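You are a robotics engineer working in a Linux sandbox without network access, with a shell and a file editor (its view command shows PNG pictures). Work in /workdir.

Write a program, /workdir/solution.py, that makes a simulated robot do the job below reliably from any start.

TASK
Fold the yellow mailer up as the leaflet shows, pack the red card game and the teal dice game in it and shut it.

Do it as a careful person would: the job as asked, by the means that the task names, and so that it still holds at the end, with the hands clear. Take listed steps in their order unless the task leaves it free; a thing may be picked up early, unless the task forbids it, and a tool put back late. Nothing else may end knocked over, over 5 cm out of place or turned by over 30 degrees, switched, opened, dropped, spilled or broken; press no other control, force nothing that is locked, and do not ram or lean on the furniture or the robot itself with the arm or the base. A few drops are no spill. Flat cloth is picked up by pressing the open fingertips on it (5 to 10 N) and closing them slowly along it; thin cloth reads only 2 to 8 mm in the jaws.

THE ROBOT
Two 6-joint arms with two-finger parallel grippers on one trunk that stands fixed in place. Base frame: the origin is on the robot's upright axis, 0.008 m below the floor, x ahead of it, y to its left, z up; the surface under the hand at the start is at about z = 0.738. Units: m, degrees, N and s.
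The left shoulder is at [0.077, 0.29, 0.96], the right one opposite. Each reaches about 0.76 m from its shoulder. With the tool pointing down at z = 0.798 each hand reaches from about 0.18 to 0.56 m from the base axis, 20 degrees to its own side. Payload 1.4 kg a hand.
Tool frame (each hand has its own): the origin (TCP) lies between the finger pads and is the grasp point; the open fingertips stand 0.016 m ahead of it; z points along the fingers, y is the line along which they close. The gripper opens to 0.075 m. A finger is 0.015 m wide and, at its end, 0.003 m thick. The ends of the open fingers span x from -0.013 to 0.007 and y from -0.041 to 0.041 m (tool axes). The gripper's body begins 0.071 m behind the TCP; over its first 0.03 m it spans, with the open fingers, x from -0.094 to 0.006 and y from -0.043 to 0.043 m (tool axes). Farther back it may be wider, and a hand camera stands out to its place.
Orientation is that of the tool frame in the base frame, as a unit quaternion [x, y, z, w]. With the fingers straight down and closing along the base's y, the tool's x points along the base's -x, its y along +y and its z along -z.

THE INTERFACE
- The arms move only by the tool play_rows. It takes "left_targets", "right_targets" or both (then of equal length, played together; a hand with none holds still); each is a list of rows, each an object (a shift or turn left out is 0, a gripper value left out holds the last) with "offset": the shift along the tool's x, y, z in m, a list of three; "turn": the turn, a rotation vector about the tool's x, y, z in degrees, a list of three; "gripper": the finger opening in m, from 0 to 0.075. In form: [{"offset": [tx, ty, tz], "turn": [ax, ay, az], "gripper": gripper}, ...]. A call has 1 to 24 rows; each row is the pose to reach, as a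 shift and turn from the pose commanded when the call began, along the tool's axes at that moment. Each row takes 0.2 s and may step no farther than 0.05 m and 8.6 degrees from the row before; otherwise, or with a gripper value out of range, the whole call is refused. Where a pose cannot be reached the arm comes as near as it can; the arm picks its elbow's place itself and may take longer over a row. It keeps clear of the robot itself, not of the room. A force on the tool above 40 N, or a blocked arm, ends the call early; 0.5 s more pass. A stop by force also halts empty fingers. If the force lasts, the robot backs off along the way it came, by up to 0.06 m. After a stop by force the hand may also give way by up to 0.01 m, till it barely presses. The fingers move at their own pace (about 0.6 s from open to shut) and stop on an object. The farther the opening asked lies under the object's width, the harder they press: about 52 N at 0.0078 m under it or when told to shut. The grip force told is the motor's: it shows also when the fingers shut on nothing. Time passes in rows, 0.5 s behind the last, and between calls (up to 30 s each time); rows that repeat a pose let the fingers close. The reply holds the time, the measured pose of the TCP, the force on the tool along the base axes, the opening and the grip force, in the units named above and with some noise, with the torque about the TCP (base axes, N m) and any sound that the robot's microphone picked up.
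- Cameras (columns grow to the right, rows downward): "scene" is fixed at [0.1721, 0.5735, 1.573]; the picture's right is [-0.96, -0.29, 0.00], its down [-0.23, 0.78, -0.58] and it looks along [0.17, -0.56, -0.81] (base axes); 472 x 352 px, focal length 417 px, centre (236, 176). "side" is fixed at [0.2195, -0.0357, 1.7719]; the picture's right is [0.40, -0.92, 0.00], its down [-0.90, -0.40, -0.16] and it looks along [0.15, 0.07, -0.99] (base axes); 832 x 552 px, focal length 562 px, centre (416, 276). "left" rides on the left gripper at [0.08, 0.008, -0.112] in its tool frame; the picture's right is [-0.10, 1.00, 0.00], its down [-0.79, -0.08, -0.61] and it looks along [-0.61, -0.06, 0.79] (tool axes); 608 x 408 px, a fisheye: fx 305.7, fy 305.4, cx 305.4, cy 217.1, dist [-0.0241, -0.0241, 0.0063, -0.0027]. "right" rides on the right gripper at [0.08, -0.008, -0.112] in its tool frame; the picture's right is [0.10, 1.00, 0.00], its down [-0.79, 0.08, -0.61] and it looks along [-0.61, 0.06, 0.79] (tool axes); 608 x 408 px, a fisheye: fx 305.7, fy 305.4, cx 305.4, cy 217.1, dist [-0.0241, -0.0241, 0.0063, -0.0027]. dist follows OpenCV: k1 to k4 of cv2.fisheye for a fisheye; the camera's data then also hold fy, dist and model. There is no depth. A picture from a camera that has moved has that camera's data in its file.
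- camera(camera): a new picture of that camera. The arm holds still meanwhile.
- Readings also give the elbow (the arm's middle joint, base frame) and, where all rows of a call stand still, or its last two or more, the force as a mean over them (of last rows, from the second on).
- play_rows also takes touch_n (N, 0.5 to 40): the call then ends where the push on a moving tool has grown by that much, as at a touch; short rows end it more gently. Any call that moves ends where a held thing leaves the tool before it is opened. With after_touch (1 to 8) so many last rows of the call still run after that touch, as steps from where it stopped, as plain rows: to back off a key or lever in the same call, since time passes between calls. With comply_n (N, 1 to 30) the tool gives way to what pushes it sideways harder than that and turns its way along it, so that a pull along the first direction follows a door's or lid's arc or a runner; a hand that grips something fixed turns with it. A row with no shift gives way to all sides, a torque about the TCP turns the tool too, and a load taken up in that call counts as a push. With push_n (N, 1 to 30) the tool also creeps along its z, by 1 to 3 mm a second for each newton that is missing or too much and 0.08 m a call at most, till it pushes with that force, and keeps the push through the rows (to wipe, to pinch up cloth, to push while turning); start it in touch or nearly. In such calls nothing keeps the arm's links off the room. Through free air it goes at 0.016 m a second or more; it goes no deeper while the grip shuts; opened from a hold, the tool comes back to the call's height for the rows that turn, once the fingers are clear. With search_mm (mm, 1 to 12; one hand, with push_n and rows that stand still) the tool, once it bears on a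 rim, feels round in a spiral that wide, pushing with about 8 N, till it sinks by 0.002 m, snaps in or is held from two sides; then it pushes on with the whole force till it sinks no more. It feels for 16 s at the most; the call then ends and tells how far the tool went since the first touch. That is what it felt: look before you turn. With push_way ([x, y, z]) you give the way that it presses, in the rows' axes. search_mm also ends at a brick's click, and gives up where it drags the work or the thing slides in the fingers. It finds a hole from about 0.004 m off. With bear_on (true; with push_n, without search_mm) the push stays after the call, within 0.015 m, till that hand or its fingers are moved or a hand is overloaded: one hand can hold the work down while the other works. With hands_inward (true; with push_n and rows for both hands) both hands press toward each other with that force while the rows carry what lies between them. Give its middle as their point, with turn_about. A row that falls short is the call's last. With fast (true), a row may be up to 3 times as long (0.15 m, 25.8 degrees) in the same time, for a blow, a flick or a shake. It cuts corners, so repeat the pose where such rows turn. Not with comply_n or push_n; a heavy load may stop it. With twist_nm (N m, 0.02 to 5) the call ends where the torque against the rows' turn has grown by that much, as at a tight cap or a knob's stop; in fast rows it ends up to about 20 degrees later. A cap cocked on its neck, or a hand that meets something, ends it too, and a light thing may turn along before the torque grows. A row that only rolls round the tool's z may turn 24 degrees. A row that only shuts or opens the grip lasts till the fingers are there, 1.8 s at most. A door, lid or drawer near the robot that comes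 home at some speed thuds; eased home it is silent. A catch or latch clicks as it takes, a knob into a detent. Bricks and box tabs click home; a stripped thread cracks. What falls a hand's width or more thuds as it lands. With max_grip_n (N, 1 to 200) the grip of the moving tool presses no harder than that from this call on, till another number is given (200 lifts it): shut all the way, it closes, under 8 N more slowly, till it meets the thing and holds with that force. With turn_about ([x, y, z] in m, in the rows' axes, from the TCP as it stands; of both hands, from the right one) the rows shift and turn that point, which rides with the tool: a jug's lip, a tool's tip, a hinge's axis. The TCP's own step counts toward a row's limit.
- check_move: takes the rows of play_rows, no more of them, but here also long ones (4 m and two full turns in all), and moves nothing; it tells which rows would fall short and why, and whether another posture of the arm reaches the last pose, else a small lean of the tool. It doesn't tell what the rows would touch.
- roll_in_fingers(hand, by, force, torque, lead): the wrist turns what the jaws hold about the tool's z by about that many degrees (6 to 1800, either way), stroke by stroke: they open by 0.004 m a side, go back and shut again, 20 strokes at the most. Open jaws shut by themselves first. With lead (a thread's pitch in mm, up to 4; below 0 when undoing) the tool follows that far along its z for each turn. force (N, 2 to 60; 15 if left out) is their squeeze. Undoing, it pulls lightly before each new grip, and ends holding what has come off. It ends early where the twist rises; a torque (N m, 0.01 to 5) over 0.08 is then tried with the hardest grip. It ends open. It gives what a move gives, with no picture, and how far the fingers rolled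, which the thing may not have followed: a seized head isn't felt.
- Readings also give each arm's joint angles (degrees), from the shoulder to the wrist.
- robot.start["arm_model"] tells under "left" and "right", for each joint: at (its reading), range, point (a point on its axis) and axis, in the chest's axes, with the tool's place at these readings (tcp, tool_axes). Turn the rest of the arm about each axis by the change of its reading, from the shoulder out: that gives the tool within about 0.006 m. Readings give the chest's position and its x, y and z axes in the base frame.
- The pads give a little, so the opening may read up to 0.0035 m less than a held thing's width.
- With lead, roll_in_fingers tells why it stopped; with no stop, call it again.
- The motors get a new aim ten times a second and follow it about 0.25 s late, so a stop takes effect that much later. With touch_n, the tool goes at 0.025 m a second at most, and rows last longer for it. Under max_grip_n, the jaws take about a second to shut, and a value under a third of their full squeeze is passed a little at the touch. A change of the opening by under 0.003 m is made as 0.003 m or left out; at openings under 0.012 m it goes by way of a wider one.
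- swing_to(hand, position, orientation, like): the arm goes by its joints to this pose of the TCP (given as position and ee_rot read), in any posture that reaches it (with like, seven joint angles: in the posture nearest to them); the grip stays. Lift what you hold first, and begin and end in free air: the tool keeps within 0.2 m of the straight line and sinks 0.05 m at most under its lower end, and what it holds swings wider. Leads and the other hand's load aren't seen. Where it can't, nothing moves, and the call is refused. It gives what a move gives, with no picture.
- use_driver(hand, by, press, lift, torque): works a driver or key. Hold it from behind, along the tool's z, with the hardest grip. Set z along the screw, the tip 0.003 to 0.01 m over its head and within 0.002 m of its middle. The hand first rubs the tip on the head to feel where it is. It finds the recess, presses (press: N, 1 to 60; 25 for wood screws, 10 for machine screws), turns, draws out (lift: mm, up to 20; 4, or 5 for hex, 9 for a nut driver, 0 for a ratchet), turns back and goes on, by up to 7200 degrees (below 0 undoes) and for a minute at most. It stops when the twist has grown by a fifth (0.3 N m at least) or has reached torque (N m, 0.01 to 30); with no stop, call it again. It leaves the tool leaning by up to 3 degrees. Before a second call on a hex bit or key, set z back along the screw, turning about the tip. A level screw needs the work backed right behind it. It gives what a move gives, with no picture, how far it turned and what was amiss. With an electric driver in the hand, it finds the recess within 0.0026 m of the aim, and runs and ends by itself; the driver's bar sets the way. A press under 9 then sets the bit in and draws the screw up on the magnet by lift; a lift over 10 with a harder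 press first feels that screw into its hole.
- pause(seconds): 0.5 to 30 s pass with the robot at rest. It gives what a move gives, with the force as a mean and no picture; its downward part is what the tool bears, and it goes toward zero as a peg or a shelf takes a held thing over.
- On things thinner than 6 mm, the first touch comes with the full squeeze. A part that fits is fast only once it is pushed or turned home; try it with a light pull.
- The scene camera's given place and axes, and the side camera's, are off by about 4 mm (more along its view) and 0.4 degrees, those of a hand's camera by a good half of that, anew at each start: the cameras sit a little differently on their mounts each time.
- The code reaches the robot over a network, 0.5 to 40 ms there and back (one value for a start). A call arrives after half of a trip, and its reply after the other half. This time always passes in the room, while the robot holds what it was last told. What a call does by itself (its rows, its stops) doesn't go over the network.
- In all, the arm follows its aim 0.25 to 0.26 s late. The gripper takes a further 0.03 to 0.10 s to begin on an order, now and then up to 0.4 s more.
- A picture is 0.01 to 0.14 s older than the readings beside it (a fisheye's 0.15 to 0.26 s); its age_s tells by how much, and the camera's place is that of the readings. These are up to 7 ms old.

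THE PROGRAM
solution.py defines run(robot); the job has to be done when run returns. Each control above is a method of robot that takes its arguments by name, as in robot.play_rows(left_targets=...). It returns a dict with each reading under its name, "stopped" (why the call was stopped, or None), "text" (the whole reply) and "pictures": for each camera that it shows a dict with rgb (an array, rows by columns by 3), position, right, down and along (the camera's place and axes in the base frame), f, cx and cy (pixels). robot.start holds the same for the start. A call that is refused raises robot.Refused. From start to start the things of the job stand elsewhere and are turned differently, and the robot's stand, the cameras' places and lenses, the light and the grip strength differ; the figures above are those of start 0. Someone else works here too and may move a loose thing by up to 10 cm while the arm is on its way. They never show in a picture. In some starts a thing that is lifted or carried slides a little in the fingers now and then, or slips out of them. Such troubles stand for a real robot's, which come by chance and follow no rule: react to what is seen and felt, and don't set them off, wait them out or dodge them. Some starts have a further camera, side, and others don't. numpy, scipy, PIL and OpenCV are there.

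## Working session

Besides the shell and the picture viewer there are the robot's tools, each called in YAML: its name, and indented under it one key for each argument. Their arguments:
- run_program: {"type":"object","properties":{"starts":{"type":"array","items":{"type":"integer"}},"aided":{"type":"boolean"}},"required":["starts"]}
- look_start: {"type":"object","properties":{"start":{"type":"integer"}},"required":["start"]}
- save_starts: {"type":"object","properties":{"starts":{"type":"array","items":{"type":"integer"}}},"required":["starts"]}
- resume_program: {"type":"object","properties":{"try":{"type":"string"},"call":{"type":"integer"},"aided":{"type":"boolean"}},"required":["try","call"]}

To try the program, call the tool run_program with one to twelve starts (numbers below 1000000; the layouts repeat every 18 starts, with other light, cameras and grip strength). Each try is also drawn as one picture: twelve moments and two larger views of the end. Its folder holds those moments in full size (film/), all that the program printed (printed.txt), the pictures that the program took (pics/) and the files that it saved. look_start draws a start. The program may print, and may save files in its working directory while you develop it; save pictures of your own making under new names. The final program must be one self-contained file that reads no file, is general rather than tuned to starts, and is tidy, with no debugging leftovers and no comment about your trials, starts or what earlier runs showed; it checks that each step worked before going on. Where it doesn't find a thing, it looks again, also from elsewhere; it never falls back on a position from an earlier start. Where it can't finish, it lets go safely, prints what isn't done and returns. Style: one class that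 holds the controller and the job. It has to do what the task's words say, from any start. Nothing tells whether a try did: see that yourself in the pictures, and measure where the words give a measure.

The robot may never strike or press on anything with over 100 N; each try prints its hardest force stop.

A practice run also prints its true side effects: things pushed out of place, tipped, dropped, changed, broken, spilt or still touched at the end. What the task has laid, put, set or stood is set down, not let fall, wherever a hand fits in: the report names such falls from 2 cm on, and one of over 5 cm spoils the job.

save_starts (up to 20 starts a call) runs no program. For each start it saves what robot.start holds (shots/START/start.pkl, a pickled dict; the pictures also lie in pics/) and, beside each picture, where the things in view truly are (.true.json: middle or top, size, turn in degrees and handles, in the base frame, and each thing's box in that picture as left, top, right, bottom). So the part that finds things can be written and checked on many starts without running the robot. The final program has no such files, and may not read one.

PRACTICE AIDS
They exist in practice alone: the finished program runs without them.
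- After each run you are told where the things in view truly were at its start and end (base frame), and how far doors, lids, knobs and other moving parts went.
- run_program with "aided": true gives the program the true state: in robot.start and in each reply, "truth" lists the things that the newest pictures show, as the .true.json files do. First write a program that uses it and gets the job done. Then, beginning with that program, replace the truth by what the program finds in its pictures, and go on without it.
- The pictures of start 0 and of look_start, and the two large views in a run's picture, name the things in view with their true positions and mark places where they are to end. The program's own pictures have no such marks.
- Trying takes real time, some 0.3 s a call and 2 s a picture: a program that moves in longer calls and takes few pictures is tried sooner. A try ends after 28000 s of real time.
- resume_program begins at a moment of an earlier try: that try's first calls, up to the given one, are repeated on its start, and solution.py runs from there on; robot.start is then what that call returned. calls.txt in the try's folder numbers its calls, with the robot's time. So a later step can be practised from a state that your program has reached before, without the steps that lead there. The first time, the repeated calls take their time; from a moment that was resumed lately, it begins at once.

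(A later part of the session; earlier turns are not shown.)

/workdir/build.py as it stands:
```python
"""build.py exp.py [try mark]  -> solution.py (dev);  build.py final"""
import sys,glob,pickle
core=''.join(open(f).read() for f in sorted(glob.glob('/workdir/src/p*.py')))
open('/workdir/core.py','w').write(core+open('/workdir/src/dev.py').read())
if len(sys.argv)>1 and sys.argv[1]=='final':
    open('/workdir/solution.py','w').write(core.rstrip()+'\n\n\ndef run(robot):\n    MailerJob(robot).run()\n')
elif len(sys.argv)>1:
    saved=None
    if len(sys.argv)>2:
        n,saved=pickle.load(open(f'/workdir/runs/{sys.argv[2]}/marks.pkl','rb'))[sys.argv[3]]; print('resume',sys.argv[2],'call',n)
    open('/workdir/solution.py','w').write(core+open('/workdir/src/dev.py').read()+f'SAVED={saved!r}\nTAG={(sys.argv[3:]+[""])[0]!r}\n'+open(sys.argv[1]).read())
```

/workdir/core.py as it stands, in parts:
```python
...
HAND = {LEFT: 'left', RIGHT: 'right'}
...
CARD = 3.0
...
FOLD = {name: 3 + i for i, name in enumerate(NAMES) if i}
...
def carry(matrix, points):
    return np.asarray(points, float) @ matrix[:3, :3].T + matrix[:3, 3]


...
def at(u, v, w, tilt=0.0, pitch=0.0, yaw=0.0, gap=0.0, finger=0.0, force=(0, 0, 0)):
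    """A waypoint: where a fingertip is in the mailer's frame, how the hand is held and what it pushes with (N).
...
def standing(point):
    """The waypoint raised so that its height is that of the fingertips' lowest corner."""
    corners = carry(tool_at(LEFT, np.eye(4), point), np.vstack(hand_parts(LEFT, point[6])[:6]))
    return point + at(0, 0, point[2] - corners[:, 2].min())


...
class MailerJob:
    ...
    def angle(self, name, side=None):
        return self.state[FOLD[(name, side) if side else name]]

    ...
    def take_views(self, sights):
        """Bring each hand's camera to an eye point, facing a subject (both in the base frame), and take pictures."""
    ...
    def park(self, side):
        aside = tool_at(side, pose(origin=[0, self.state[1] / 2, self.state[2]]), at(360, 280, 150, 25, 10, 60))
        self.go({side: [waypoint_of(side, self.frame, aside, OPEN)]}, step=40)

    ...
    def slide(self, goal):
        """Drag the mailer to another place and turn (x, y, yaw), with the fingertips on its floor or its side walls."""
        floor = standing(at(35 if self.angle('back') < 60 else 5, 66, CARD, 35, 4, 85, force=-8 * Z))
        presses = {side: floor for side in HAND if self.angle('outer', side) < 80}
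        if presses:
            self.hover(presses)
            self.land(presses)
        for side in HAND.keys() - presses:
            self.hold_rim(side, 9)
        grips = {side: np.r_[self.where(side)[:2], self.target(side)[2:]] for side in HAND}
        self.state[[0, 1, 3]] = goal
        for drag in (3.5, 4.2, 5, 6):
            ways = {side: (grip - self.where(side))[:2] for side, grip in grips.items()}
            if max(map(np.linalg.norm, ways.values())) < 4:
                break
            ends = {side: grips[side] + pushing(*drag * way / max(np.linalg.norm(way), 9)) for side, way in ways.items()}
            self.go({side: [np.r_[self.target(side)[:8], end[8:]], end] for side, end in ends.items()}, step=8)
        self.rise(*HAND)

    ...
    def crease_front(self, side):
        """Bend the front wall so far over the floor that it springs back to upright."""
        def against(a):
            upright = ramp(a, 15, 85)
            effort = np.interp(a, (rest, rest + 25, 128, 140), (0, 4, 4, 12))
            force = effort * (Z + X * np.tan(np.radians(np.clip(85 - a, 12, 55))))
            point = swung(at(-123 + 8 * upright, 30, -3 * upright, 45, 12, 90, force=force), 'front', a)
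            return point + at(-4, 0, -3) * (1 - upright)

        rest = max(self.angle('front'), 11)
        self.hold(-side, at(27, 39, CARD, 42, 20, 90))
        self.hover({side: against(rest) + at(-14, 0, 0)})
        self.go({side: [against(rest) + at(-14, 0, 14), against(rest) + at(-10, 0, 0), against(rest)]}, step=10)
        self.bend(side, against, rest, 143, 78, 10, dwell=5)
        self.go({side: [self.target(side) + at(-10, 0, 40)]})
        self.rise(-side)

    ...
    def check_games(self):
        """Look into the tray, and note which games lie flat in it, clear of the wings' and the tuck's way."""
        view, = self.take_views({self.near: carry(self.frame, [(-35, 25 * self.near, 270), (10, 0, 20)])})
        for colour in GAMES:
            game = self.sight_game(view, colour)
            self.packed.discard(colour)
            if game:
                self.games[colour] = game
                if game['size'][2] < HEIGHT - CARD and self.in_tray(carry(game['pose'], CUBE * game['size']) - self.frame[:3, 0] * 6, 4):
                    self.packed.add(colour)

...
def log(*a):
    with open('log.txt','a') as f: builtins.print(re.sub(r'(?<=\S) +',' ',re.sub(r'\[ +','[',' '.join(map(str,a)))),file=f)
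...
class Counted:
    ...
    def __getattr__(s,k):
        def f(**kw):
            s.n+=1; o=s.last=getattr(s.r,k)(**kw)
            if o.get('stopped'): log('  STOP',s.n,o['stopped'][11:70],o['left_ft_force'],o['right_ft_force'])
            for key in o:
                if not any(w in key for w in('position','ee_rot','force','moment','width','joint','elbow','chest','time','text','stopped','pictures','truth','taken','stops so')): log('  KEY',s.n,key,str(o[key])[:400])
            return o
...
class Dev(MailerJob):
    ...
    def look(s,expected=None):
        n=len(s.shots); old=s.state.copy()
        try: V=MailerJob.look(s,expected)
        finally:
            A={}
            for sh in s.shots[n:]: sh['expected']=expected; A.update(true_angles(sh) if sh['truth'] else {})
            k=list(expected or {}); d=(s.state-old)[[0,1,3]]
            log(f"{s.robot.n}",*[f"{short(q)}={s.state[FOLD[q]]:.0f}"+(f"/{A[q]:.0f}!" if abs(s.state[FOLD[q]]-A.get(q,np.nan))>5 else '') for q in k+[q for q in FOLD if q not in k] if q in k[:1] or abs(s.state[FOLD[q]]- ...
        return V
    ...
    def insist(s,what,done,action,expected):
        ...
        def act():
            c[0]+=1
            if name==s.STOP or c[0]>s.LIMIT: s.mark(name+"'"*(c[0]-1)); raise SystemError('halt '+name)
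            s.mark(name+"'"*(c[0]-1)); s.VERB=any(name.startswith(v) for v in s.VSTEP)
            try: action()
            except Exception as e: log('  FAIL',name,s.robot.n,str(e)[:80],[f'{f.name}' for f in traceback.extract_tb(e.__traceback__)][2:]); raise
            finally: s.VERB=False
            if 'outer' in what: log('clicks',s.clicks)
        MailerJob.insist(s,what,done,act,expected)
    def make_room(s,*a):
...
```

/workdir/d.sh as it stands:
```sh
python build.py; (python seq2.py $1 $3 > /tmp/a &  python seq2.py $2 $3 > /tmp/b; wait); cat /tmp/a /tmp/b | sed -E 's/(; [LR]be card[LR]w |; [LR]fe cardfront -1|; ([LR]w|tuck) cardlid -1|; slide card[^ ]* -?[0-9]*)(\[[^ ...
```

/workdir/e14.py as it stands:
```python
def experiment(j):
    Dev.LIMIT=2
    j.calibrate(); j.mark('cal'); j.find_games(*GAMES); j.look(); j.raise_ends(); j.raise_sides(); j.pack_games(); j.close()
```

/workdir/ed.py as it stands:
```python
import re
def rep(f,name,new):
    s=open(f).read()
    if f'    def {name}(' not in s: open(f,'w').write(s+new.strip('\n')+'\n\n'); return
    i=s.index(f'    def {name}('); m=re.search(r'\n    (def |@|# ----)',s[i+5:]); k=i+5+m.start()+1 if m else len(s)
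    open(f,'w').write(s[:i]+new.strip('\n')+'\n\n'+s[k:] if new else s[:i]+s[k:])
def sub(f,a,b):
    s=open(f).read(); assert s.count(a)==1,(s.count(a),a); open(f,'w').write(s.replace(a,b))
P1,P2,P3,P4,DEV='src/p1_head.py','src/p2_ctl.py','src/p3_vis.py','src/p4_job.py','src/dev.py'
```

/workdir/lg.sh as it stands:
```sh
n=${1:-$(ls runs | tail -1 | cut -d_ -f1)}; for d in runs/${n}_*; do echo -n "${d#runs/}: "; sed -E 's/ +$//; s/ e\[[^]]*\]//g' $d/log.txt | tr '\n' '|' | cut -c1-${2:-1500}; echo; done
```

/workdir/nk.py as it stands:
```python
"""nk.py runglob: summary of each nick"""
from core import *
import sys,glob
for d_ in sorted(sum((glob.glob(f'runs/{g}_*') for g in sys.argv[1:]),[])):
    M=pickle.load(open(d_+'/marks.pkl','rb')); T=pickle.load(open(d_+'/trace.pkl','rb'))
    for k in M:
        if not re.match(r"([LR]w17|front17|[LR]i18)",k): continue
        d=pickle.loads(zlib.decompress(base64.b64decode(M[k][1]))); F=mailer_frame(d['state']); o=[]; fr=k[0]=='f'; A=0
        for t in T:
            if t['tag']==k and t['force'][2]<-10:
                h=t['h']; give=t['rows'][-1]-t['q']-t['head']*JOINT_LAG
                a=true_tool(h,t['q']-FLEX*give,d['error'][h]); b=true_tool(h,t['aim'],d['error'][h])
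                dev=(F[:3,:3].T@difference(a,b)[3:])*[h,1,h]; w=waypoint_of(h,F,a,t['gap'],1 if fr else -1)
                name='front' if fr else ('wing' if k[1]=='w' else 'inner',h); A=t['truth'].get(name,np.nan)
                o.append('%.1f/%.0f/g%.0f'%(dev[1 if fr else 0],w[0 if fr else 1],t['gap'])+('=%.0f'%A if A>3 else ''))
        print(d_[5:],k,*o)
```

```bash
cd /workdir && cat fake.py; ./d.sh "1" "12" -v
```

```text
"""fake.py exp.py try mark : dry run, prints per call the least hand-hand clearance (commanded) and joint/keep-out margin"""
import sys,os
from dry import *
import core,inspect
SKIP=dict(crease_back_ear=['back ear'],crease_front_ear=['front ear'],crease_wing=['wing','tuck'],crease_tuck=['tuck'],seat_tabs=['outer','top','inner','front ear','back ear'],roll_wall=['outer','top','inner','front ear','back ear'])
def allpts(side,T,gap): return carry(T,np.vstack(list(clouds(side,gap).values())))
def between(T,g):
    A,B=allpts(1,T[1],g[1]),allpts(-1,T[-1],g[-1]); a,b=armpts(1,arm_joints(1,T[1])),armpts(-1,arm_joints(-1,T[-1])); tB,tb=cKDTree(B),cKDTree(b)
    return min(tB.query(A)[0].min(),tB.query(a)[0].min()-38,tb.query(A)[0].min()-38,tb.query(a)[0].min()-76)
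class Fake(Dev):
    agree=1; THR=20
    def read_tool(s,side): return arm_chain(side,s.aim[side])[0] if hasattr(s,'aim') else tool_at(side,np.eye(4),at(300,130,990))
    def read_gap(s,side): return s.gap[side]
    def give(s,side): return np.zeros(6)
    def mark(s,n): print('mark',n)
    def learn_lag(s,*a): pass
    true={1:[],-1:[]}; CTHR=8
    def lead(s,h,p): 
        T=tool_at(h,s.frame,p); s.true[h].append((T,p[6])); o=Dev.lead(s,h,p); d=np.linalg.norm(difference(T,true_tool(h,s.aim[h],s.error[h]))[3:])
        if d>2.5: print('call',s.robot.n,'margin %.0f X'%-d,np.round(p[:7]).astype(int))
        return o
    def tlook(s,subject=(10,0,30),eye=(-120,240,270)): s.go({h:[viewpoint(eye,subject)] for h in HAND},step=40)
    def play(s,plan,**kw):
        s.robot.n+=1; d=[];m=[]
        for k in range(len(next(iter(plan.values())))):
            for h in plan: s.command[h]=plan[h][k][0]; m.append(jmargin(h,s.command[h])[0])
            if k%2==0 or k==len(plan[h])-1: d.append(between(s.command,s.gap))
        m=np.min(m,0); fn={f.function for f in inspect.stack(0)}
        for h in plan:
            skip=['floor']
            if fn&{'crease_back','lift_lid','shut_lid'}: skip+=[n for n in NAMES if hangs_on(n,'back')]
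            if 'crease_front' in fn: skip+=[n for n in NAMES if hangs_on(n,'front')]
            for f,ns in SKIP.items():
                if f in fn: skip+=[n if n in PANELS else (n,h) for n in ns]
            keep=~np.isin(LAB,[NAMES.index(n) for n in skip]); C=card(s.state); keep&=C[:,2]>s.state[2]+5; w=(99,)
            t=cKDTree(np.vstack([C[keep],[0,0,0]])); lb=np.r_[LAB[keep],0]
            for k,(T,g) in list(enumerate(s.true[h]))[::-2]:
                L=np.vstack(list(clouds(h,g).values())); P=carry(T,L[L[:,2]<-5]); e,i=t.query(P); A=armpts(h,arm_joints(h,T)); ea,ia=t.query(A); B=carry(T,L[L[:,2]<-40])
                w=min(w,(e.min()-1.5,short(NAMES[lb[i[e.argmin()]]]),k),(ea.min()-35,'arm-'+short(NAMES[lb[ia[ea.argmin()]]]),k),(B[:,2].min()-s.state[2]-8,'table',k))
            if w[0]<s.CTHR: print('call',s.robot.n,HAND[h],'card %.0f %s row %d'%w,[f for f in fn if f in dir(MailerJob) and f not in('go','play')],np.round(s.target(h)[:7]).astype(int))
            s.true[h]=[]
        if min(d)<s.THR or m.min()<5: print('call',s.robot.n,'hands %.0f at %d/%d'%(min(d),np.argmin(d),len(d)),'margin %.0f'%m.min(),'bsepyrC'[m.argmin()],*[np.round(s.target(h)[:7]).astype(int) for h in plan])
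        return True
class R:
    start=__import__('collections').defaultdict(float); Refused=Exception
    def pause(s,**k): return {'time':0}
def fake(run=None,mark=None):
    return Fake(R(),pickle.load(open(f'runs/{run}/marks.pkl','rb'))[mark][1] if run else None)
core.log=lambda *a:None
import collections
def true_angles(r): return collections.defaultdict(lambda:90)
if __name__=='__main__':
    j=fake(*sys.argv[2:4]); j.tag=sys.argv[3]; log=core.log; tframe=lambda j:None
    if len(sys.argv)>4: Fake.THR=float(sys.argv[4])
    exec(open(sys.argv[1]).read()); experiment(j)
def gapto(side,p,st,skip=('floor',)):
    T=tool_at(side,mailer_frame(st),p); keep=~np.isin(LAB,[NAMES.index(n) for n in skip]); t=cKDTree(card(st)[keep])
    return min(t.query(allpts(side,T,p[6]))[0].min(),t.query(armpts(side,arm_joints(side,T)))[0].min()-33)-1.5
def cmd(j,side,p): j.heading[side][:]=0; return j.lead(side,p)[0]
1 [399.  39.] slide [444.  10.   1.] ; front mX -3[-56 50 5 32 -39 69 75]; slide [385.  10.   1.] ; back mX -3[ 91 175 152 61 -9 74 55]; red mX -19[ 10 -8 130 -5 -9 29 75]; red cardtuck [ 29 -25 125 2 2 42 75]; red hands -3[ 29 -25 125 2 2 42 75]; teal mX -19[ 10 -8 130 -5 -9 29 75]; teal cardtuck [ 29 -25 125 2 2 42 75]; teal hands 3[ 29 -25 125 2 2 42 75]; Lw hands -35[ 74 48 203 65 0 90 3]
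12 [ 468. -151.] slide [416. -75.  -6.] ; back mX -18[168 151 44 68 0 25 70]; Lbe mX -31[ 90 172 90 66 -3 0 0]; slide [416.   0.   0.] ; red mX -24[ 10 -8 130 -5 -9 29 75]; red cardtuck [ 8 -6 130 5 -2 8 75]; teal mX -24[ 10 -8 130 -5 -9 29 75]; teal cardtuck [ 8 -6 130 5 -2 8 75]
```

```bash
cd /workdir && python - <<'E'
from ed import *
sub(P4,"""        view, = self.take_views({self.near: carry(self.frame, [(-35, 25 * self.near, 270), (10, 0, 20)])})
""","""        self.park(-self.near)
        view, = self.take_views({self.near: carry(self.frame, [(-90, 35 * self.near, 265), (5, 0, 20)])})
        self.park(self.near)
""")
E
./d.sh "1" "12" -v; python build.py e14.py
```

```text
1 [399.  39.] slide [444.  10.   1.] ; front mX -3[-56 50 5 32 -39 69 75]; slide [385.  10.   1.] ; back mX -3[ 91 175 152 61 -9 74 55]
12 [ 468. -151.] slide [416. -75.  -6.] ; back mX -18[168 151 44 68 0 25 70]; Lbe mX -31[ 90 172 90 66 -3 0 0]; slide [416.   0.   0.] 
```

run_program:
  starts: [1,3,4,10]
  aided: true

```text
start 1: the program ran to its end; ended at 987 s after 631 calls; force stops 1, the hardest at 40 N; side effects: none; picture: runs/074_start1/film.png
truly, at the start (base frame, m): yellow mailer middle [0.399, 0.039, 0.741], turned -83.0 degrees; red card game middle [0.463, 0.343, 0.751], turned -125.0 degrees; yellow mailer inside top [0.403, 0.04, 0.743], turned -83.0 degrees; teal dice game middle [0.468, -0.292, 0.752], turned -99.0 degrees; yellow mailer right front ear middle [0.321, -0.089, 0.741], turned to -0.0 degrees (shut 90.0, open 0.0); yellow mailer right wall top middle [0.417, -0.115, 0.741], turned to 0.0 degrees (shut 90.0, open 0.0); yellow mailer right outer wall middle [0.413, -0.083, 0.741], turned to 0.0 degrees (shut 90.0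, open 0.0); yellow mailer right inner wall middle [0.421, -0.147, 0.741], turned to 0.0 degrees (shut 90.0, open 0.0); yellow mailer left front ear middle [0.293, 0.146, 0.741], turned to -0.0 degrees (shut 90.0, open 0.0); yellow mailer front wall middle [0.306, 0.028, 0.741], turned to 0.0 degrees (shut 90.0, open 0.0); yellow mailer left outer wall middle [0.384, 0.162, 0.741], turned to 0.0 degrees (shut 90.0, open 0.0); yellow mailer left wall top middle [0.38, 0.194, 0.741], turned to 0.0 degrees (shut 90.0, open 0.0); yellow mailer left inner wall middle [0.376, 0.226, 0.741], turned to 0.0 degrees (shut 90.0, open 0.0); yellow mailer right back ear middle [0.504, -0.067, 0.741], turned to 0.0 degrees (shut 90.0, open 0.0); yellow mailer left back ear middle [0.476, 0.168, 0.741], turned to 0.0 degrees (shut 90.0, open 0.0); yellow mailer back wall middle [0.492, 0.05, 0.741], turned to -0.0 degrees (shut 90.0, open 0.0)
truly, at the end (base frame, m): yellow mailer middle [0.38, 0.0, 0.741], turned -86.0 degrees; red card game middle [0.382, 0.033, 0.754], turned -177.0 degrees; yellow mailer inside top [0.384, 0.0, 0.743], turned -86.0 degrees; teal dice game middle [0.388, -0.032, 0.755], turned -177.0 degrees; yellow mailer right wall top middle [0.385, -0.09, 0.801], turned to 81.9 degrees (shut 90.0, open 0.0); yellow mailer left wall top middle [0.374, 0.09, 0.801], turned to 82.1 degrees (shut 90.0, open 0.0); yellow mailer left front ear middle [0.338, 0.088, 0.77], turned to 89.6 degrees (shut 90.0, open 0.0); yellow mailer left lid wing middle [0.375, 0.081, 0.776], turned to 91.7 degrees (shut 90.0, open 0.0); yellow mailer right lid wing middle [0.385, -0.082, 0.776], turned to 89.0 degrees (shut 90.0, open 0.0); yellow mailer right outer wall middle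 [0.386, -0.093, 0.771], turned to 89.6 degrees (shut 90.0, open 0.0); yellow mailer left outer wall middle [0.374, 0.093, 0.771], turned to 89.6 degrees (shut 90.0, open 0.0); yellow mailer left inner wall middle [0.374, 0.086, 0.772], turned to 97.1 degrees (shut 90.0, open 0.0); yellow mailer right inner wall middle [0.385, -0.086, 0.772], turned to 97.3 degrees (shut 90.0, open 0.0); yellow mailer right front ear middle [0.35, -0.092, 0.77], turned to 89.6 degrees (shut 90.0, open 0.0); yellow mailer right back ear middle [0.42, -0.088, 0.769], turned to 89.6 degrees (shut 90.0, open 0.0); yellow mailer left back ear middle [0.409, 0.092, 0.769], turned to 89.6 degrees (shut 90.0, open 0.0)
truly, parts that move: yellow mailer right front ear turns from 90 (shut) to 0 (open) degrees: -0 at the start, -37.5 to 166.1 on the way, 89.6 at the end; yellow mailer right wall top turns from 90 (shut) to 0 (open) degrees: 0 at the start, -1.8 to 98.2 on the way, 81.9 at the end; yellow mailer right outer wall turns from 90 (shut) to 0 (open) degrees: 0 at the start, -0.4 to 90.4 on the way, 89.6 at the end; yellow mailer right inner wall turns from 90 (shut) to 0 (open) degrees: 0 at the start, 0 to 101 on the way, 97.3 at the end; yellow mailer left front ear turns from 90 (shut) to 0 (open) degrees: -0 at the start, -37.5 to 169.3 on the way, 89.6 at the end; yellow mailer front wall turns from 90 (shut) to 0 (open) degrees: 0 at the start, 0 to 149.2 on the way, 89.3 at the end; yellow mailer left outer wall turns from 90 (shut) to 0 (open) degrees: 0 at the start, -0.1 to 90.4 on the way, 89.6 at the end; yellow mailer left wall top turns from 90 (shut) to 0 (open) degrees: 0 at the start, -1.8 to 98.3 on the way, 82.1 at the end

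start 3: the program ran to its end; ended at 252 s after 178 calls; force stops 0; side effects: none; picture: runs/074_start3/film.png
truly, at the start (base frame, m): yellow mailer middle [0.369, -0.066, 0.733], turned -104.0 degrees; red card game middle [0.392, 0.307, 0.743], turned 127.0 degrees; yellow mailer inside top [0.372, -0.067, 0.735], turned -104.0 degrees; teal dice game middle [0.482, -0.372, 0.744], turned -94.0 degrees; yellow mailer left front ear middle [0.307, 0.071, 0.733], turned to -0.0 degrees (shut 90.0, open 0.0); yellow mailer right outer wall middle [0.339, -0.186, 0.733], turned to 0.0 degrees (shut 90.0, open 0.0); yellow mailer right wall top middle [0.332, -0.218, 0.733], turned to 0.0 degrees (shut 90.0, open 0.0); yellow mailer left outer wall middle [0.398, 0.053, 0.733], turned to 0.0 degrees (shut 90.0, open 0.0); yellow mailer right back ear middle [0.43, -0.203, 0.733], turned to 0.0 degrees (shut 90.0, open 0.0); yellow mailer left wall top middle [0.405, 0.085, 0.733], turned to 0.0 degrees (shut 90.0, open 0.0); yellow mailer right inner wall middle [0.324, -0.249, 0.733], turned to 0.0 degrees (shut 90.0, open 0.0); yellow mailer left inner wall middle [0.413, 0.117, 0.733], turned to 0.0 degrees (shut 90.0, open 0.0); yellow mailer right front ear middle [0.251, -0.159, 0.733], turned to -0.0 degrees (shut 90.0, open 0.0); yellow mailer front wall middle [0.278, -0.044, 0.733], turned to 0.0 degrees (shut 90.0, open 0.0); yellow mailer back wall middle [0.46, -0.088, 0.733], turned to -0.0 degrees (shut 90.0, open 0.0); yellow mailer left back ear middle [0.486, 0.027, 0.733], turned to 0.0 degrees (shut 90.0, open 0.0)
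truly, at the end (base frame, m): yellow mailer middle [0.395, 0.001, 0.733], turned -93.0 degrees; red card game middle [0.392, 0.307, 0.743], turned 127.0 degrees; yellow mailer inside top [0.399, 0.001, 0.735], turned -93.0 degrees; teal dice game middle [0.482, -0.372, 0.744], turned -94.0 degrees; yellow mailer left front ear middle [0.327, 0.123, 0.76], turned to 0.0 degrees (shut 90.0, open 0.0); yellow mailer right lid wing middle [0.554, -0.109, 0.805], turned to 22.9 degrees (shut 90.0, open 0.0); yellow mailer right front ear middle [0.315, -0.114, 0.76], turned to 0.0 degrees (shut 90.0, open 0.0); yellow mailer right back ear middle [0.477, -0.122, 0.748], turned to 0.1 degrees (shut 90.0, open 0.0); yellow mailer right wall top middle [0.387, -0.155, 0.733], turned to -0.0 degrees (shut 90.0, open 0.0); yellow mailer right inner wall middle [0.385, -0.187, 0.733], turned to -0.0 degrees (shut 90.0, open 0.0); yellow mailer right outer wall middle [0.389, -0.122, 0.733], turned to 0.0 degrees (shut 90.0, open 0.0); yellow mailer left outer wall middle [0.401, 0.124, 0.733], turned to 0.1 degrees (shut 90.0, open 0.0); yellow mailer left wall top middle [0.403, 0.157, 0.733], turned to -0.0 degrees (shut 90.0, open 0.0); yellow mailer front wall middle [0.321, 0.005, 0.761], turned to 70.1 degrees (shut 90.0, open 0.0); yellow mailer left inner wall middle [0.404, 0.189, 0.733], turned to -0.0 degrees (shut 90.0, open 0.0); yellow mailer left back ear middle [0.489, 0.115, 0.748], turned to 0.0 degrees (shut 90.0, open 0.0)
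truly, parts that move: yellow mailer left front ear turns from 90 (shut) to 0 (open) degrees: -0 at the start, -0 to -0 on the way, 0 at the end; yellow mailer right outer wall turns from 90 (shut) to 0 (open) degrees: 0 at the start, 0 to 0 on the way, 0 at the end; yellow mailer right wall top turns from 90 (shut) to 0 (open) degrees: 0 at the start, 0 to 0 on the way, -0 at the end; yellow mailer left outer wall turns from 90 (shut) to 0 (open) degrees: 0 at the start, 0 to 0.2 on the way, 0.1 at the end; yellow mailer right back ear turns from 90 (shut) to 0 (open) degrees: 0 at the start, 0 to 0.1 on the way, 0.1 at the end; yellow mailer left wall top turns from 90 (shut) to 0 (open) degrees: 0 at the start, 0 to 0 on the way, -0 at the end; yellow mailer right inner wall turns from 90 (shut) to 0 (open) degrees: 0 at the start, 0 to 0 on the way, -0 at the end; yellow mailer left inner wall turns from 90 (shut) to 0 (open) degrees: 0 at the start, 0 to 0 on the way, -0 at the end

start 4: the program ran to its end; ended at 945 s after 592 calls; force stops 1, the hardest at 40 N; side effects: none; picture: runs/074_start4/film.png
truly, at the start (base frame, m): yellow mailer middle [0.307, 0.066, 0.732], turned -93.0 degrees; red card game middle [0.342, 0.428, 0.742], turned -91.0 degrees; yellow mailer inside top [0.311, 0.066, 0.734], turned -93.0 degrees; teal dice game middle [0.405, -0.222, 0.743], turned 178.0 degrees; yellow mailer right outer wall middle [0.3, -0.057, 0.732], turned to 0.0 degrees (shut 90.0, open 0.0); yellow mailer right wall top middle [0.298, -0.09, 0.732], turned to 0.0 degrees (shut 90.0, open 0.0); yellow mailer right front ear middle [0.208, -0.047, 0.732], turned to -0.0 degrees (shut 90.0, open 0.0); yellow mailer right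 inner wall middle [0.296, -0.122, 0.732], turned to 0.0 degrees (shut 90.0, open 0.0); yellow mailer right back ear middle [0.392, -0.058, 0.732], turned to 0.0 degrees (shut 90.0, open 0.0); yellow mailer front wall middle [0.214, 0.071, 0.732], turned to 0.0 degrees (shut 90.0, open 0.0); yellow mailer left inner wall middle [0.318, 0.254, 0.732], turned to 0.0 degrees (shut 90.0, open 0.0); yellow mailer left wall top middle [0.316, 0.221, 0.732], turned to 0.0 degrees (shut 90.0, open 0.0); yellow mailer back wall middle [0.401, 0.06, 0.732], turned to -0.0 degrees (shut 90.0, open 0.0); yellow mailer left outer wall middle [0.314, 0.189, 0.732], turned to 0.0 degrees (shut 90.0, open 0.0); yellow mailer left front ear middle [0.222, 0.189, 0.732], turned to -0.0 degrees (shut 90.0, open 0.0); yellow mailer left back ear middle [0.406, 0.179, 0.732], turned to 0.0 degrees (shut 90.0, open 0.0)
truly, at the end (base frame, m): yellow mailer middle [0.363, 0.059, 0.732], turned -85.0 degrees; red card game middle [0.368, 0.091, 0.745], turned -176.0 degrees; teal dice game middle [0.373, 0.029, 0.746], turned -175.0 degrees; yellow mailer left wall top middle [0.356, 0.149, 0.792], turned to 82.4 degrees (shut 90.0, open 0.0); yellow mailer left front ear middle [0.321, 0.146, 0.761], turned to 89.6 degrees (shut 90.0, open 0.0); yellow mailer right wall top middle [0.371, -0.031, 0.792], turned to 79.9 degrees (shut 90.0, open 0.0); yellow mailer left lid wing middle [0.357, 0.141, 0.767], turned to 89.9 degrees (shut 90.0, open 0.0); yellow mailer left inner wall middle [0.356, 0.145, 0.763], turned to 96.8 degrees (shut 90.0, open 0.0); yellow mailer left outer wall middle [0.356, 0.152, 0.762], turned to 89.6 degrees (shut 90.0, open 0.0); yellow mailer lid middle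 [0.364, 0.059, 0.789], turned to 91.5 degrees (shut 90.0, open 0.0); yellow mailer left back ear middle [0.391, 0.152, 0.76], turned to 89.6 degrees (shut 90.0, open 0.0); yellow mailer right outer wall middle [0.371, -0.034, 0.762], turned to 89.6 degrees (shut 90.0, open 0.0); yellow mailer right lid wing middle [0.37, -0.022, 0.767], turned to 91.8 degrees (shut 90.0, open 0.0); yellow mailer right inner wall middle [0.37, -0.027, 0.763], turned to 99.3 degrees (shut 90.0, open 0.0); yellow mailer front wall middle [0.299, 0.054, 0.762], turned to 89.3 degrees (shut 90.0, open 0.0); yellow mailer tuck flap middle [0.303, 0.054, 0.761], turned to 88.1 degrees (shut 90.0, open 0.0)
truly, parts that move: yellow mailer right outer wall turns from 90 (shut) to 0 (open) degrees: 0 at the start, -1.2 to 90.5 on the way, 89.6 at the end; yellow mailer right wall top turns from 90 (shut) to 0 (open) degrees: 0 at the start, -1.2 to 90.7 on the way, 79.9 at the end; yellow mailer right front ear turns from 90 (shut) to 0 (open) degrees: -0 at the start, -27.1 to 165.9 on the way, 89.6 at the end; yellow mailer right inner wall turns from 90 (shut) to 0 (open) degrees: 0 at the start, 0 to 107.1 on the way, 99.3 at the end; yellow mailer right back ear turns from 90 (shut) to 0 (open) degrees: 0 at the start, -78.8 to 167.3 on the way, 89.6 at the end; yellow mailer front wall turns from 90 (shut) to 0 (open) degrees: 0 at the start, 0 to 146 on the way, 89.3 at the end; yellow mailer left inner wall turns from 90 (shut) to 0 (open) degrees: 0 at the start, -0.2 to 107.1 on the way, 96.8 at the end; yellow mailer left wall top turns from 90 (shut) to 0 (open) degrees: 0 at the start, -1.8 to 98.3 on the way, 82.4 at the end

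start 10: the program ran to its end; ended at 355 s after 264 calls; force stops 2, the hardest at 40 N; side effects: none; picture: runs/074_start10/film.png
truly, at the start (base frame, m): yellow mailer middle [0.248, -0.092, 0.732], turned -97.0 degrees; red card game middle [0.355, 0.287, 0.742], turned -93.0 degrees; yellow mailer inside top [0.252, -0.093, 0.734], turned -97.0 degrees; teal dice game middle [0.326, -0.374, 0.743], turned -98.0 degrees; yellow mailer right back ear middle [0.326, -0.22, 0.732], turned to 0.0 degrees (shut 90.0, open 0.0); yellow mailer right wall top middle [0.23, -0.247, 0.732], turned to 0.0 degrees (shut 90.0, open 0.0); yellow mailer right outer wall middle [0.234, -0.214, 0.732], turned to 0.0 degrees (shut 90.0, open 0.0); yellow mailer right inner wall middle [0.227, -0.279, 0.732], turned to 0.0 degrees (shut 90.0, open 0.0); yellow mailer right lid wing middle [0.422, -0.217, 0.732], turned to 0.0 degrees (shut 90.0, open 0.0); yellow mailer back wall middle [0.341, -0.103, 0.732], turned to -0.0 degrees (shut 90.0, open 0.0); yellow mailer left wall top middle [0.266, 0.063, 0.732], turned to 0.0 degrees (shut 90.0, open 0.0); yellow mailer left inner wall middle [0.27, 0.095, 0.732], turned to 0.0 degrees (shut 90.0, open 0.0); yellow mailer left outer wall middle [0.262, 0.03, 0.732], turned to 0.0 degrees (shut 90.0, open 0.0); yellow mailer right front ear middle [0.143, -0.199, 0.732], turned to -0.0 degrees (shut 90.0, open 0.0); yellow mailer lid middle [0.433, -0.113, 0.732], turned to -0.0 degrees (shut 90.0, open 0.0); yellow mailer left back ear middle [0.354, 0.015, 0.732], turned to 0.0 degrees (shut 90.0, open 0.0)
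truly, at the end (base frame, m): yellow mailer middle [0.399, -0.008, 0.732], turned -97.0 degrees; red card game middle [0.355, 0.287, 0.742], turned -93.0 degrees; yellow mailer inside top [0.403, -0.008, 0.734], turned -97.0 degrees; teal dice game middle [0.326, -0.374, 0.743], turned -98.0 degrees; yellow mailer left front ear middle [0.342, 0.119, 0.759], turned to 0.0 degrees (shut 90.0, open 0.0); yellow mailer right lid wing middle [0.553, -0.13, 0.8], turned to 22.7 degrees (shut 90.0, open 0.0); yellow mailer right back ear middle [0.472, -0.136, 0.746], turned to 0.0 degrees (shut 90.0, open 0.0); yellow mailer right wall top middle [0.38, -0.162, 0.732], turned to -0.0 degrees (shut 90.0, open 0.0); yellow mailer right front ear middle [0.312, -0.116, 0.759], turned to 0.0 degrees (shut 90.0, open 0.0); yellow mailer right outer wall middle [0.384, -0.13, 0.732], turned to 0.0 degrees (shut 90.0, open 0.0); yellow mailer right inner wall middle [0.376, -0.194, 0.732], turned to -0.0 degrees (shut 90.0, open 0.0); yellow mailer front wall middle [0.326, 0.002, 0.76], turned to 71.0 degrees (shut 90.0, open 0.0); yellow mailer left outer wall middle [0.415, 0.114, 0.732], turned to 0.1 degrees (shut 90.0, open 0.0); yellow mailer left wall top middle [0.419, 0.147, 0.732], turned to -0.0 degrees (shut 90.0, open 0.0); yellow mailer left inner wall middle [0.423, 0.179, 0.732], turned to -0.0 degrees (shut 90.0, open 0.0); yellow mailer lid middle [0.568, -0.029, 0.791], turned to -0.8 degrees (shut 90.0, open 0.0)
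truly, parts that move: yellow mailer right back ear turns from 90 (shut) to 0 (open) degrees: 0 at the start, 0 to 0.1 on the way, 0 at the end; yellow mailer right wall top turns from 90 (shut) to 0 (open) degrees: 0 at the start, 0 to 0 on the way, -0 at the end; yellow mailer right outer wall turns from 90 (shut) to 0 (open) degrees: 0 at the start, 0 to 0.1 on the way, 0 at the end; yellow mailer right inner wall turns from 90 (shut) to 0 (open) degrees: 0 at the start, 0 to 0 on the way, -0 at the end; yellow mailer right lid wing turns from 90 (shut) to 0 (open) degrees: 0 at the start, 0 to 45.8 on the way, 22.7 at the end; yellow mailer back wall turns from 90 (shut) to 0 (open) degrees: -0 at the start, -0 to 83.4 on the way, 29.6 at the end; yellow mailer left wall top turns from 90 (shut) to 0 (open) degrees: 0 at the start, 0 to 0 on the way, -0 at the end; yellow mailer left inner wall turns from 90 (shut) to 0 (open) degrees: 0 at the start, 0 to 0 on the way, -0 at the end
```

```bash
cd /workdir && ./lg.sh
```

```text
074_start1: fit 1.5 14 [397.8 42.5 740.7 6.9] 4|38 at[398 42 7]d[1 0 0]|56 Lw=16|80 back=35|94 at[436 19 3]d[-8 9 3]|113 front=16|126 at[395 11 1]d[10 1 0]|157 front=67 Lfe=0 Rfe=-1|182 front=87 Lfe=-2/-17!|218 back=89 Lfe=-2/-17!|236 Li=17 Lfe=-2/-17!|254 Ri=20 Lfe=-2/-17! at[398 5 1]d[1 -7 0]|295 Rbe=86 Lfe=-2/-17!|325 Rfe=87 Lfe=-3/-17! Rt=4/-1!|  STOP 351 row 3 (right hand): the held thing left the tool; the comma [-1.4, -0.1, 3.2] [4.0, 3.2, 1.1]|  KEY 354 heard click, click|clicks 2|362 Ro=90 Lfe=-2/-17!|395 Lbe=89 Lfe=-2/-17!|418 Lfe=85|  STOP 442 row 1 (right hand): the force on the tool passed its limit [-0.3, -0.3, -0.2] [-1.4, -1.7, 3.3]|  KEY 447 heard click, click|clicks 2|455 Lo=90|471 at[391 2 4]d[6 2 4]|495 at[391 4 4]d[0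 1 0]|{'red'} [57 -305 12]m2.4 [5 29 14]m1.0|526 at[391 1 4]d[0 -2 0]|{'teal', 'red'} [5 30 14]m1.3 [7 -38 15]m2.0|556 Lw=91 at[385 4 4]d[-6 3 0]|581 Rw=88 at[379 3 4]d[-6 -2 0]|597 tuck=62|631 lid=86|END t 987.2 calls 631 Lw=92 Rw=89 M[380 0 741] 4 red[382 33 754] -177 teal[388 -32 755] -177|

074_start10: fit 1.0 14 [234.6 -92.6 733.9 -7. ] 3|42 at[235 -93 -7]d[0 0 0]|60 Rw=16|85 back=37 ag0.73x2|  STOP 90 row 5 (right hand): the force on the tool passed its limit [-0.5, 1.3, 2.3] [-0.6, -1.4, 3.1]|  STOP 93 row 6 (right hand): the force on the tool passed its limit [3.5, -1.8, -1.6] [2.1, 1.8, 1.7]|104 back=29 at[367 -23 -8]d[-25 -8 -7]|119 at[380 -13 -8]d[-12 2 -7]|132 at[382 -11 -8]d[-10 4 -7]|150 front=7|168 front=22|181 at[384 -9 -7]d[-1 6 -6]|194 at[384 -10 -7]d[-1 5 -6]|208 at[384 -9 -7]d[-1 6 -6]|239 front=68 Lfe=1 Rfe=-1|264 front=70 Lfe=2 Rfe=-1|EXC SystemError('halt front88') ['experiment:1538', 'raise_ends:1384', 'fold:1363', 'insist:1505', 'insist:1353', 'attempt:582', 'act:1499']|END t 354.6 calls 264 front=71 lid=-1 Rw=23 M[399 -8 732] -7 red[355 287 742] -93 teal[326 -374 743] -98|

074_start3: fit 1.2 14 [367.1 -67.8 732.6 -14. ] 4|38 at[368 -66 -14]d[1 1 0]|56 Rw=16|79 back=36|92 at[409 -13 -6]d[-4 -13 -6]|110 front=14|123 at[392 -2 -3]d[7 -2 -3]|154 front=69 Lfe=0 Rfe=-1|178 front=70 Lfe=0 Rfe=-1|EXC SystemError('halt front88') ['experiment:1538', 'raise_ends:1384', 'fold:1363', 'insist:1505', 'insist:1353', 'attempt:582', 'act:1499']|END t 251.8 calls 178 front=70 Rw=23 M[395 1 733] -3 red[392 307 743] 127 teal[482 -372 744] -94|

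074_start4: fit 1.2 14 [314.1 59.4 729.1 -4.3] 4|38 at[315 59 -4]d[1 0 0]|56 Lw=15|79 back=36|93 at[377 50 3]d[-15 0 -2]|111 front=7|129 front=26|158 front=85 Lfe=-1/-12!|194 back=89 Lfe=-1/-12!|212 Li=16 Lfe=-1/-12!|230 Ri=23/18! Lfe=-1/-12!|269 Rbe=87 Lfe=-1/-12!|298 Rfe=85 Lfe=-1/-12! Ri=23/18!|  STOP 321 row 1 (left hand): the force on the tool passed its limit a [0.8, 0.6, 2.6] [-0.8, -0.9, 1.2]|  KEY 331 heard click, click|clicks 2|339 Ro=90 Lfe=-1/-12!|372 Lbe=89 Lfe=-1/-12!|395 Lfe=86|  KEY 421 heard click, click|clicks 2|429 Lo=90|456 at[382 47 5]d[0 1 0]|{'red'} [3 -287 12]m1.2 [8 29 14]m1.7|486 at[383 46 4]d[1 -1 0]|{'teal', 'red'} [8 31 14]m1.6 [10 -34 15]m1.9|516 Lw=90 at[377 49 5]d[-6 3 0]|541 Rw=89 at[371 48 4]d[-6 -1 -1]|557 tuck=63|592 lid=93|END t 944.8 calls 592 front=89 lid=92 Lw=90 Rw=92 M[363 59 732] 5 red[368 91 745] -176 teal[373 29 746] -175|
```

```bash
cd /workdir && python nk.py 074 | grep front; python tr.py 074_start10 106 116 | cut -c1-90
```

```text
074_start1 front17 1.1/-57/g74 1.1/-57/g74 0.8/-61/g64 0.8/-60/g64 0.8/-60/g64 0.7/-66/g55=46 0.5/-66/g55=18
074_start10 front17 2.1/-60/g75 1.1/-58/g75 0.4/-59/g65 0.5/-59/g65 0.5/-59/g65 -2.1/-57/g34=6 -5.6/-60/g0=6
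074_start10 front17' 2.0/-59/g75=6 1.3/-58/g75=6 0.5/-58/g65=6 0.5/-58/g65=6 0.5/-58/g65=6 0.4/-62/g54=53 1.5/-66/g54=26
074_start3 front17 1.1/-57/g74 1.2/-57/g74 0.9/-60/g65 0.9/-59/g65 0.9/-60/g65 0.1/-64/g53=19 -5.0/-65/g0=14
074_start4 front17 0.9/-58/g75 0.8/-58/g75 1.0/-64/g65 0.3/-64/g63 0.6/-68/g59 -0.5/-70/g35=7 -5.6/-67/g0=7
074_start4 front17' 0.8/-57/g75=7 0.8/-57/g75=7 0.8/-62/g65=7 0.5/-62/g64=7 0.6/-68/g58=7 1.0/-69/g55=54 1.1/-70/g55=27
room85 [236.  -95.5 733.9  -7.4]
106 l 157 152 44 35 4 86 e -1 -2 2 F 0 0 0 g0 M=380 -21 732 -8 0
106 r 155 -22 42 35 5 84 e 0 -1 0 F 0 0 0 g0
107 l 156 152 15 35 4 86 e -1 -2 2 F 0 0 0 g0 Rfe=0
107 r 154 -22 13 35 5 84 e -1 0 -1 F 0 0 0 g0
108 l 155 155 11 35 3 86 e -2 1 -3 F 0 0 0 g0
109 l 159 154 15 35 3 86 e 2 0 1 F 0 0 0 g0
110 l 160 155 8 35 4 86 e 2 1 1 F 0 0 -8 g0
110 r 154 -24 8 35 5 84 e 0 -2 2 F 0 0 -8 g0
111 l 173 172 8 34 7 79 e -2 1 1 F 3 2 -8 g0 back=30 M=394 -12 732 -7 0
111 r 171 -31 8 34 -2 87 e -14 8 1 F 3 -1 -8 g0
112 l 171 169 7 34 7 79 e -3 -2 1 F 1 -1 -8 g0
112 r 172 -31 8 34 -3 87 e -14 9 2 F 4 -2 -8 g0
113 l 174 172 8 34 7 79 e -1 1 1 F 2 1 -8 g0 lid=-1
113 r 203 -42 14 36 4 92 e 18 -2 7 F 5 -2 -8 g0
114 l 171 169 8 35 7 79 e -4 -2 1 F 1 -1 -8 g0
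114 r 190 -45 9 36 1 91 e 4 -5 2 F -6 0 -8 g0
115 l 175 169 45 35 7 79 e 1 -1 -1 F 0 0 0 g0
115 r 187 -37 44 35 1 90 e 2 3 -3 F 0 0 0 g0
116 l 68 229 214 21 20 50 e 4 0 5 F 0 0 0 g75
116 r 175 44 203 24 2 86 e -1 -1 1 F 0 0 0 g75
```

```bash
cd /workdir && python - <<'E'
from ed import *
sub(P4,"at(27, 39, CARD, 42, 20, 90)","at(38, 34, CARD, 42, 11, 90)")
sub(P4,"-123 + 8 * upright, 30,","-123 + 8 * upright, 28,")
sub(P4,'''with the fingertips on its floor or its side walls."""
        floor = standing(at(35 if self.angle('back') < 60 else 5, 66, CARD, 35, 4, 85, force=-8 * Z))
        presses = {side: floor for''','''with the fingertips on its side walls."""
        flat = standing(at(25 if self.angle('back') < 60 else 0, 120, CARD, 25, 8, 60, force=-9 * Z))
        presses = {side: flat for''')
sub(P4,"for drag in (3.5, 4.2, 5, 6):","for drag in (3.8, 4.5, 5.2):")
sub(DEV,"if q in k[:1] or abs(s.state[FOLD[q]]-A.get(q,np.nan))>5 or","if q in k[:1] or (abs(s.state[FOLD[q]]-A.get(q,np.nan))>5 and (q in k or abs(s.state[FOLD[q]]-old[FOLD[q]])>3 or A[q]>30)) or")
sub(DEV,"log('  STOP',s.n,o['stopped'][11:70],o['left_ft_force'],o['right_ft_force'])","log('STOP',s.n,re.sub(r'.*\\((\\w).*?(left the|force|block).*',r'\\1 \\2',o['stopped'])[:90])")
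sub(DEV,"log('  KEY',s.n,key,str(o[key])[:400])","log(s.n,key[:24],str(o[key])[:200])")
sub(DEV,"            if 'outer' in what: log('clicks',s.clicks)\n","")
E
sed -i 's/LIMIT=2/LIMIT=3/' e14.py; ./d.sh "10 6 7" "12 15 14" -v; python build.py e14.py
```

```text
10 [248. -92.] back mC -2[16 30 7 42 6 90 0]; slide [392. -15.  -1.] ; slide mC -23[ 25 120 6 25 8 60 0]; back mX -3[ 91 175 152 61 -9 74 55]
6 [ 453. -159.] slide [401. -65.  -5.] ; back mX -6[168 165 90 68 0 25 70]; slide [401.   0.   0.] 
7 [279. -27.] slide [392.   0.   0.] ; slide mC -8[ 25 120 6 25 8 60 0]; back mX -3[ 91 175 152 61 -9 74 55]
12 [ 468. -151.] slide [416. -75.  -6.] ; back mX -18[168 151 44 68 0 25 70]; Lbe mX -31[ 90 172 90 66 -3 0 0]; slide [416.   0.   0.] 
15 [ 302. -163.] slide [392. -70.  -6.] ; back mX -5[ 91 175 152 61 -9 74 55]; slide [385.   0.   0.] 
14 [279.   1.] slide [392.   0.   0.] ; slide mC -42[ 25 120 6 25 8 60 0]
```

```bash
cd /workdir && sed -i 's/120, CARD, 25, 8, 60, force/120, CARD, 28, 0, 75, force/' src/p4_job.py; ./d.sh "10 6 1" "12 14" -v; python build.py e14.py
```

```text
10 [248. -92.] back mC -2[16 30 7 42 6 90 0]; slide [392. -15.  -1.] ; back mX -3[ 91 175 152 61 -9 74 55]
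6 [ 453. -159.] slide [401. -65.  -5.] ; slide mX -6[ 25 120 90 28 0 75 0]; back mX -6[168 165 90 68 0 25 70]; slide [401.   0.   0.] 
1 [399.  39.] slide [444.  10.   1.] ; front mX -3[-56 50 5 32 -39 69 75]; slide [385.  10.   1.] ; back mX -3[ 91 175 152 61 -9 74 55]
12 [ 468. -151.] slide [416. -75.  -6.] ; slide mX -4[ 25 120 90 28 0 75 0]; back mX -18[168 151 44 68 0 25 70]; Lbe mX -31[ 90 172 90 66 -3 0 0]; slide [416.   0.   0.] 
14 [279.   1.] slide [392.   0.   0.] ; slide mC -11[ 25 120 6 28 0 75 0]
```

```bash
cd /workdir && python - <<'E'
from ed import *
sub(P4,'''        flat = standing(at(25 if self.angle('back') < 60 else 0, 120, CARD, 28, 0, 75, force=-9 * Z))
        presses = {side: flat for side in HAND if self.angle('outer', side) < 80}
''','''        flat = at(25 if self.angle('back') < 60 else 0, 120, CARD, 28, 0, 75, force=-9 * Z)
        presses = {side: standing(flat + at(0, 0, 0, pitch=-side * self.state[3] / 3))
                   for side in HAND if self.angle('outer', side) < 80}
''')
E
./d.sh "10" "14" -v; python build.py e14.py
```

```text
10 [248. -92.] back mC -2[16 30 7 42 6 90 0]; slide [392. -15.  -1.] ; back mX -3[ 91 175 152 61 -9 74 55]
14 [279.   1.] slide [392.   0.   0.] 
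```

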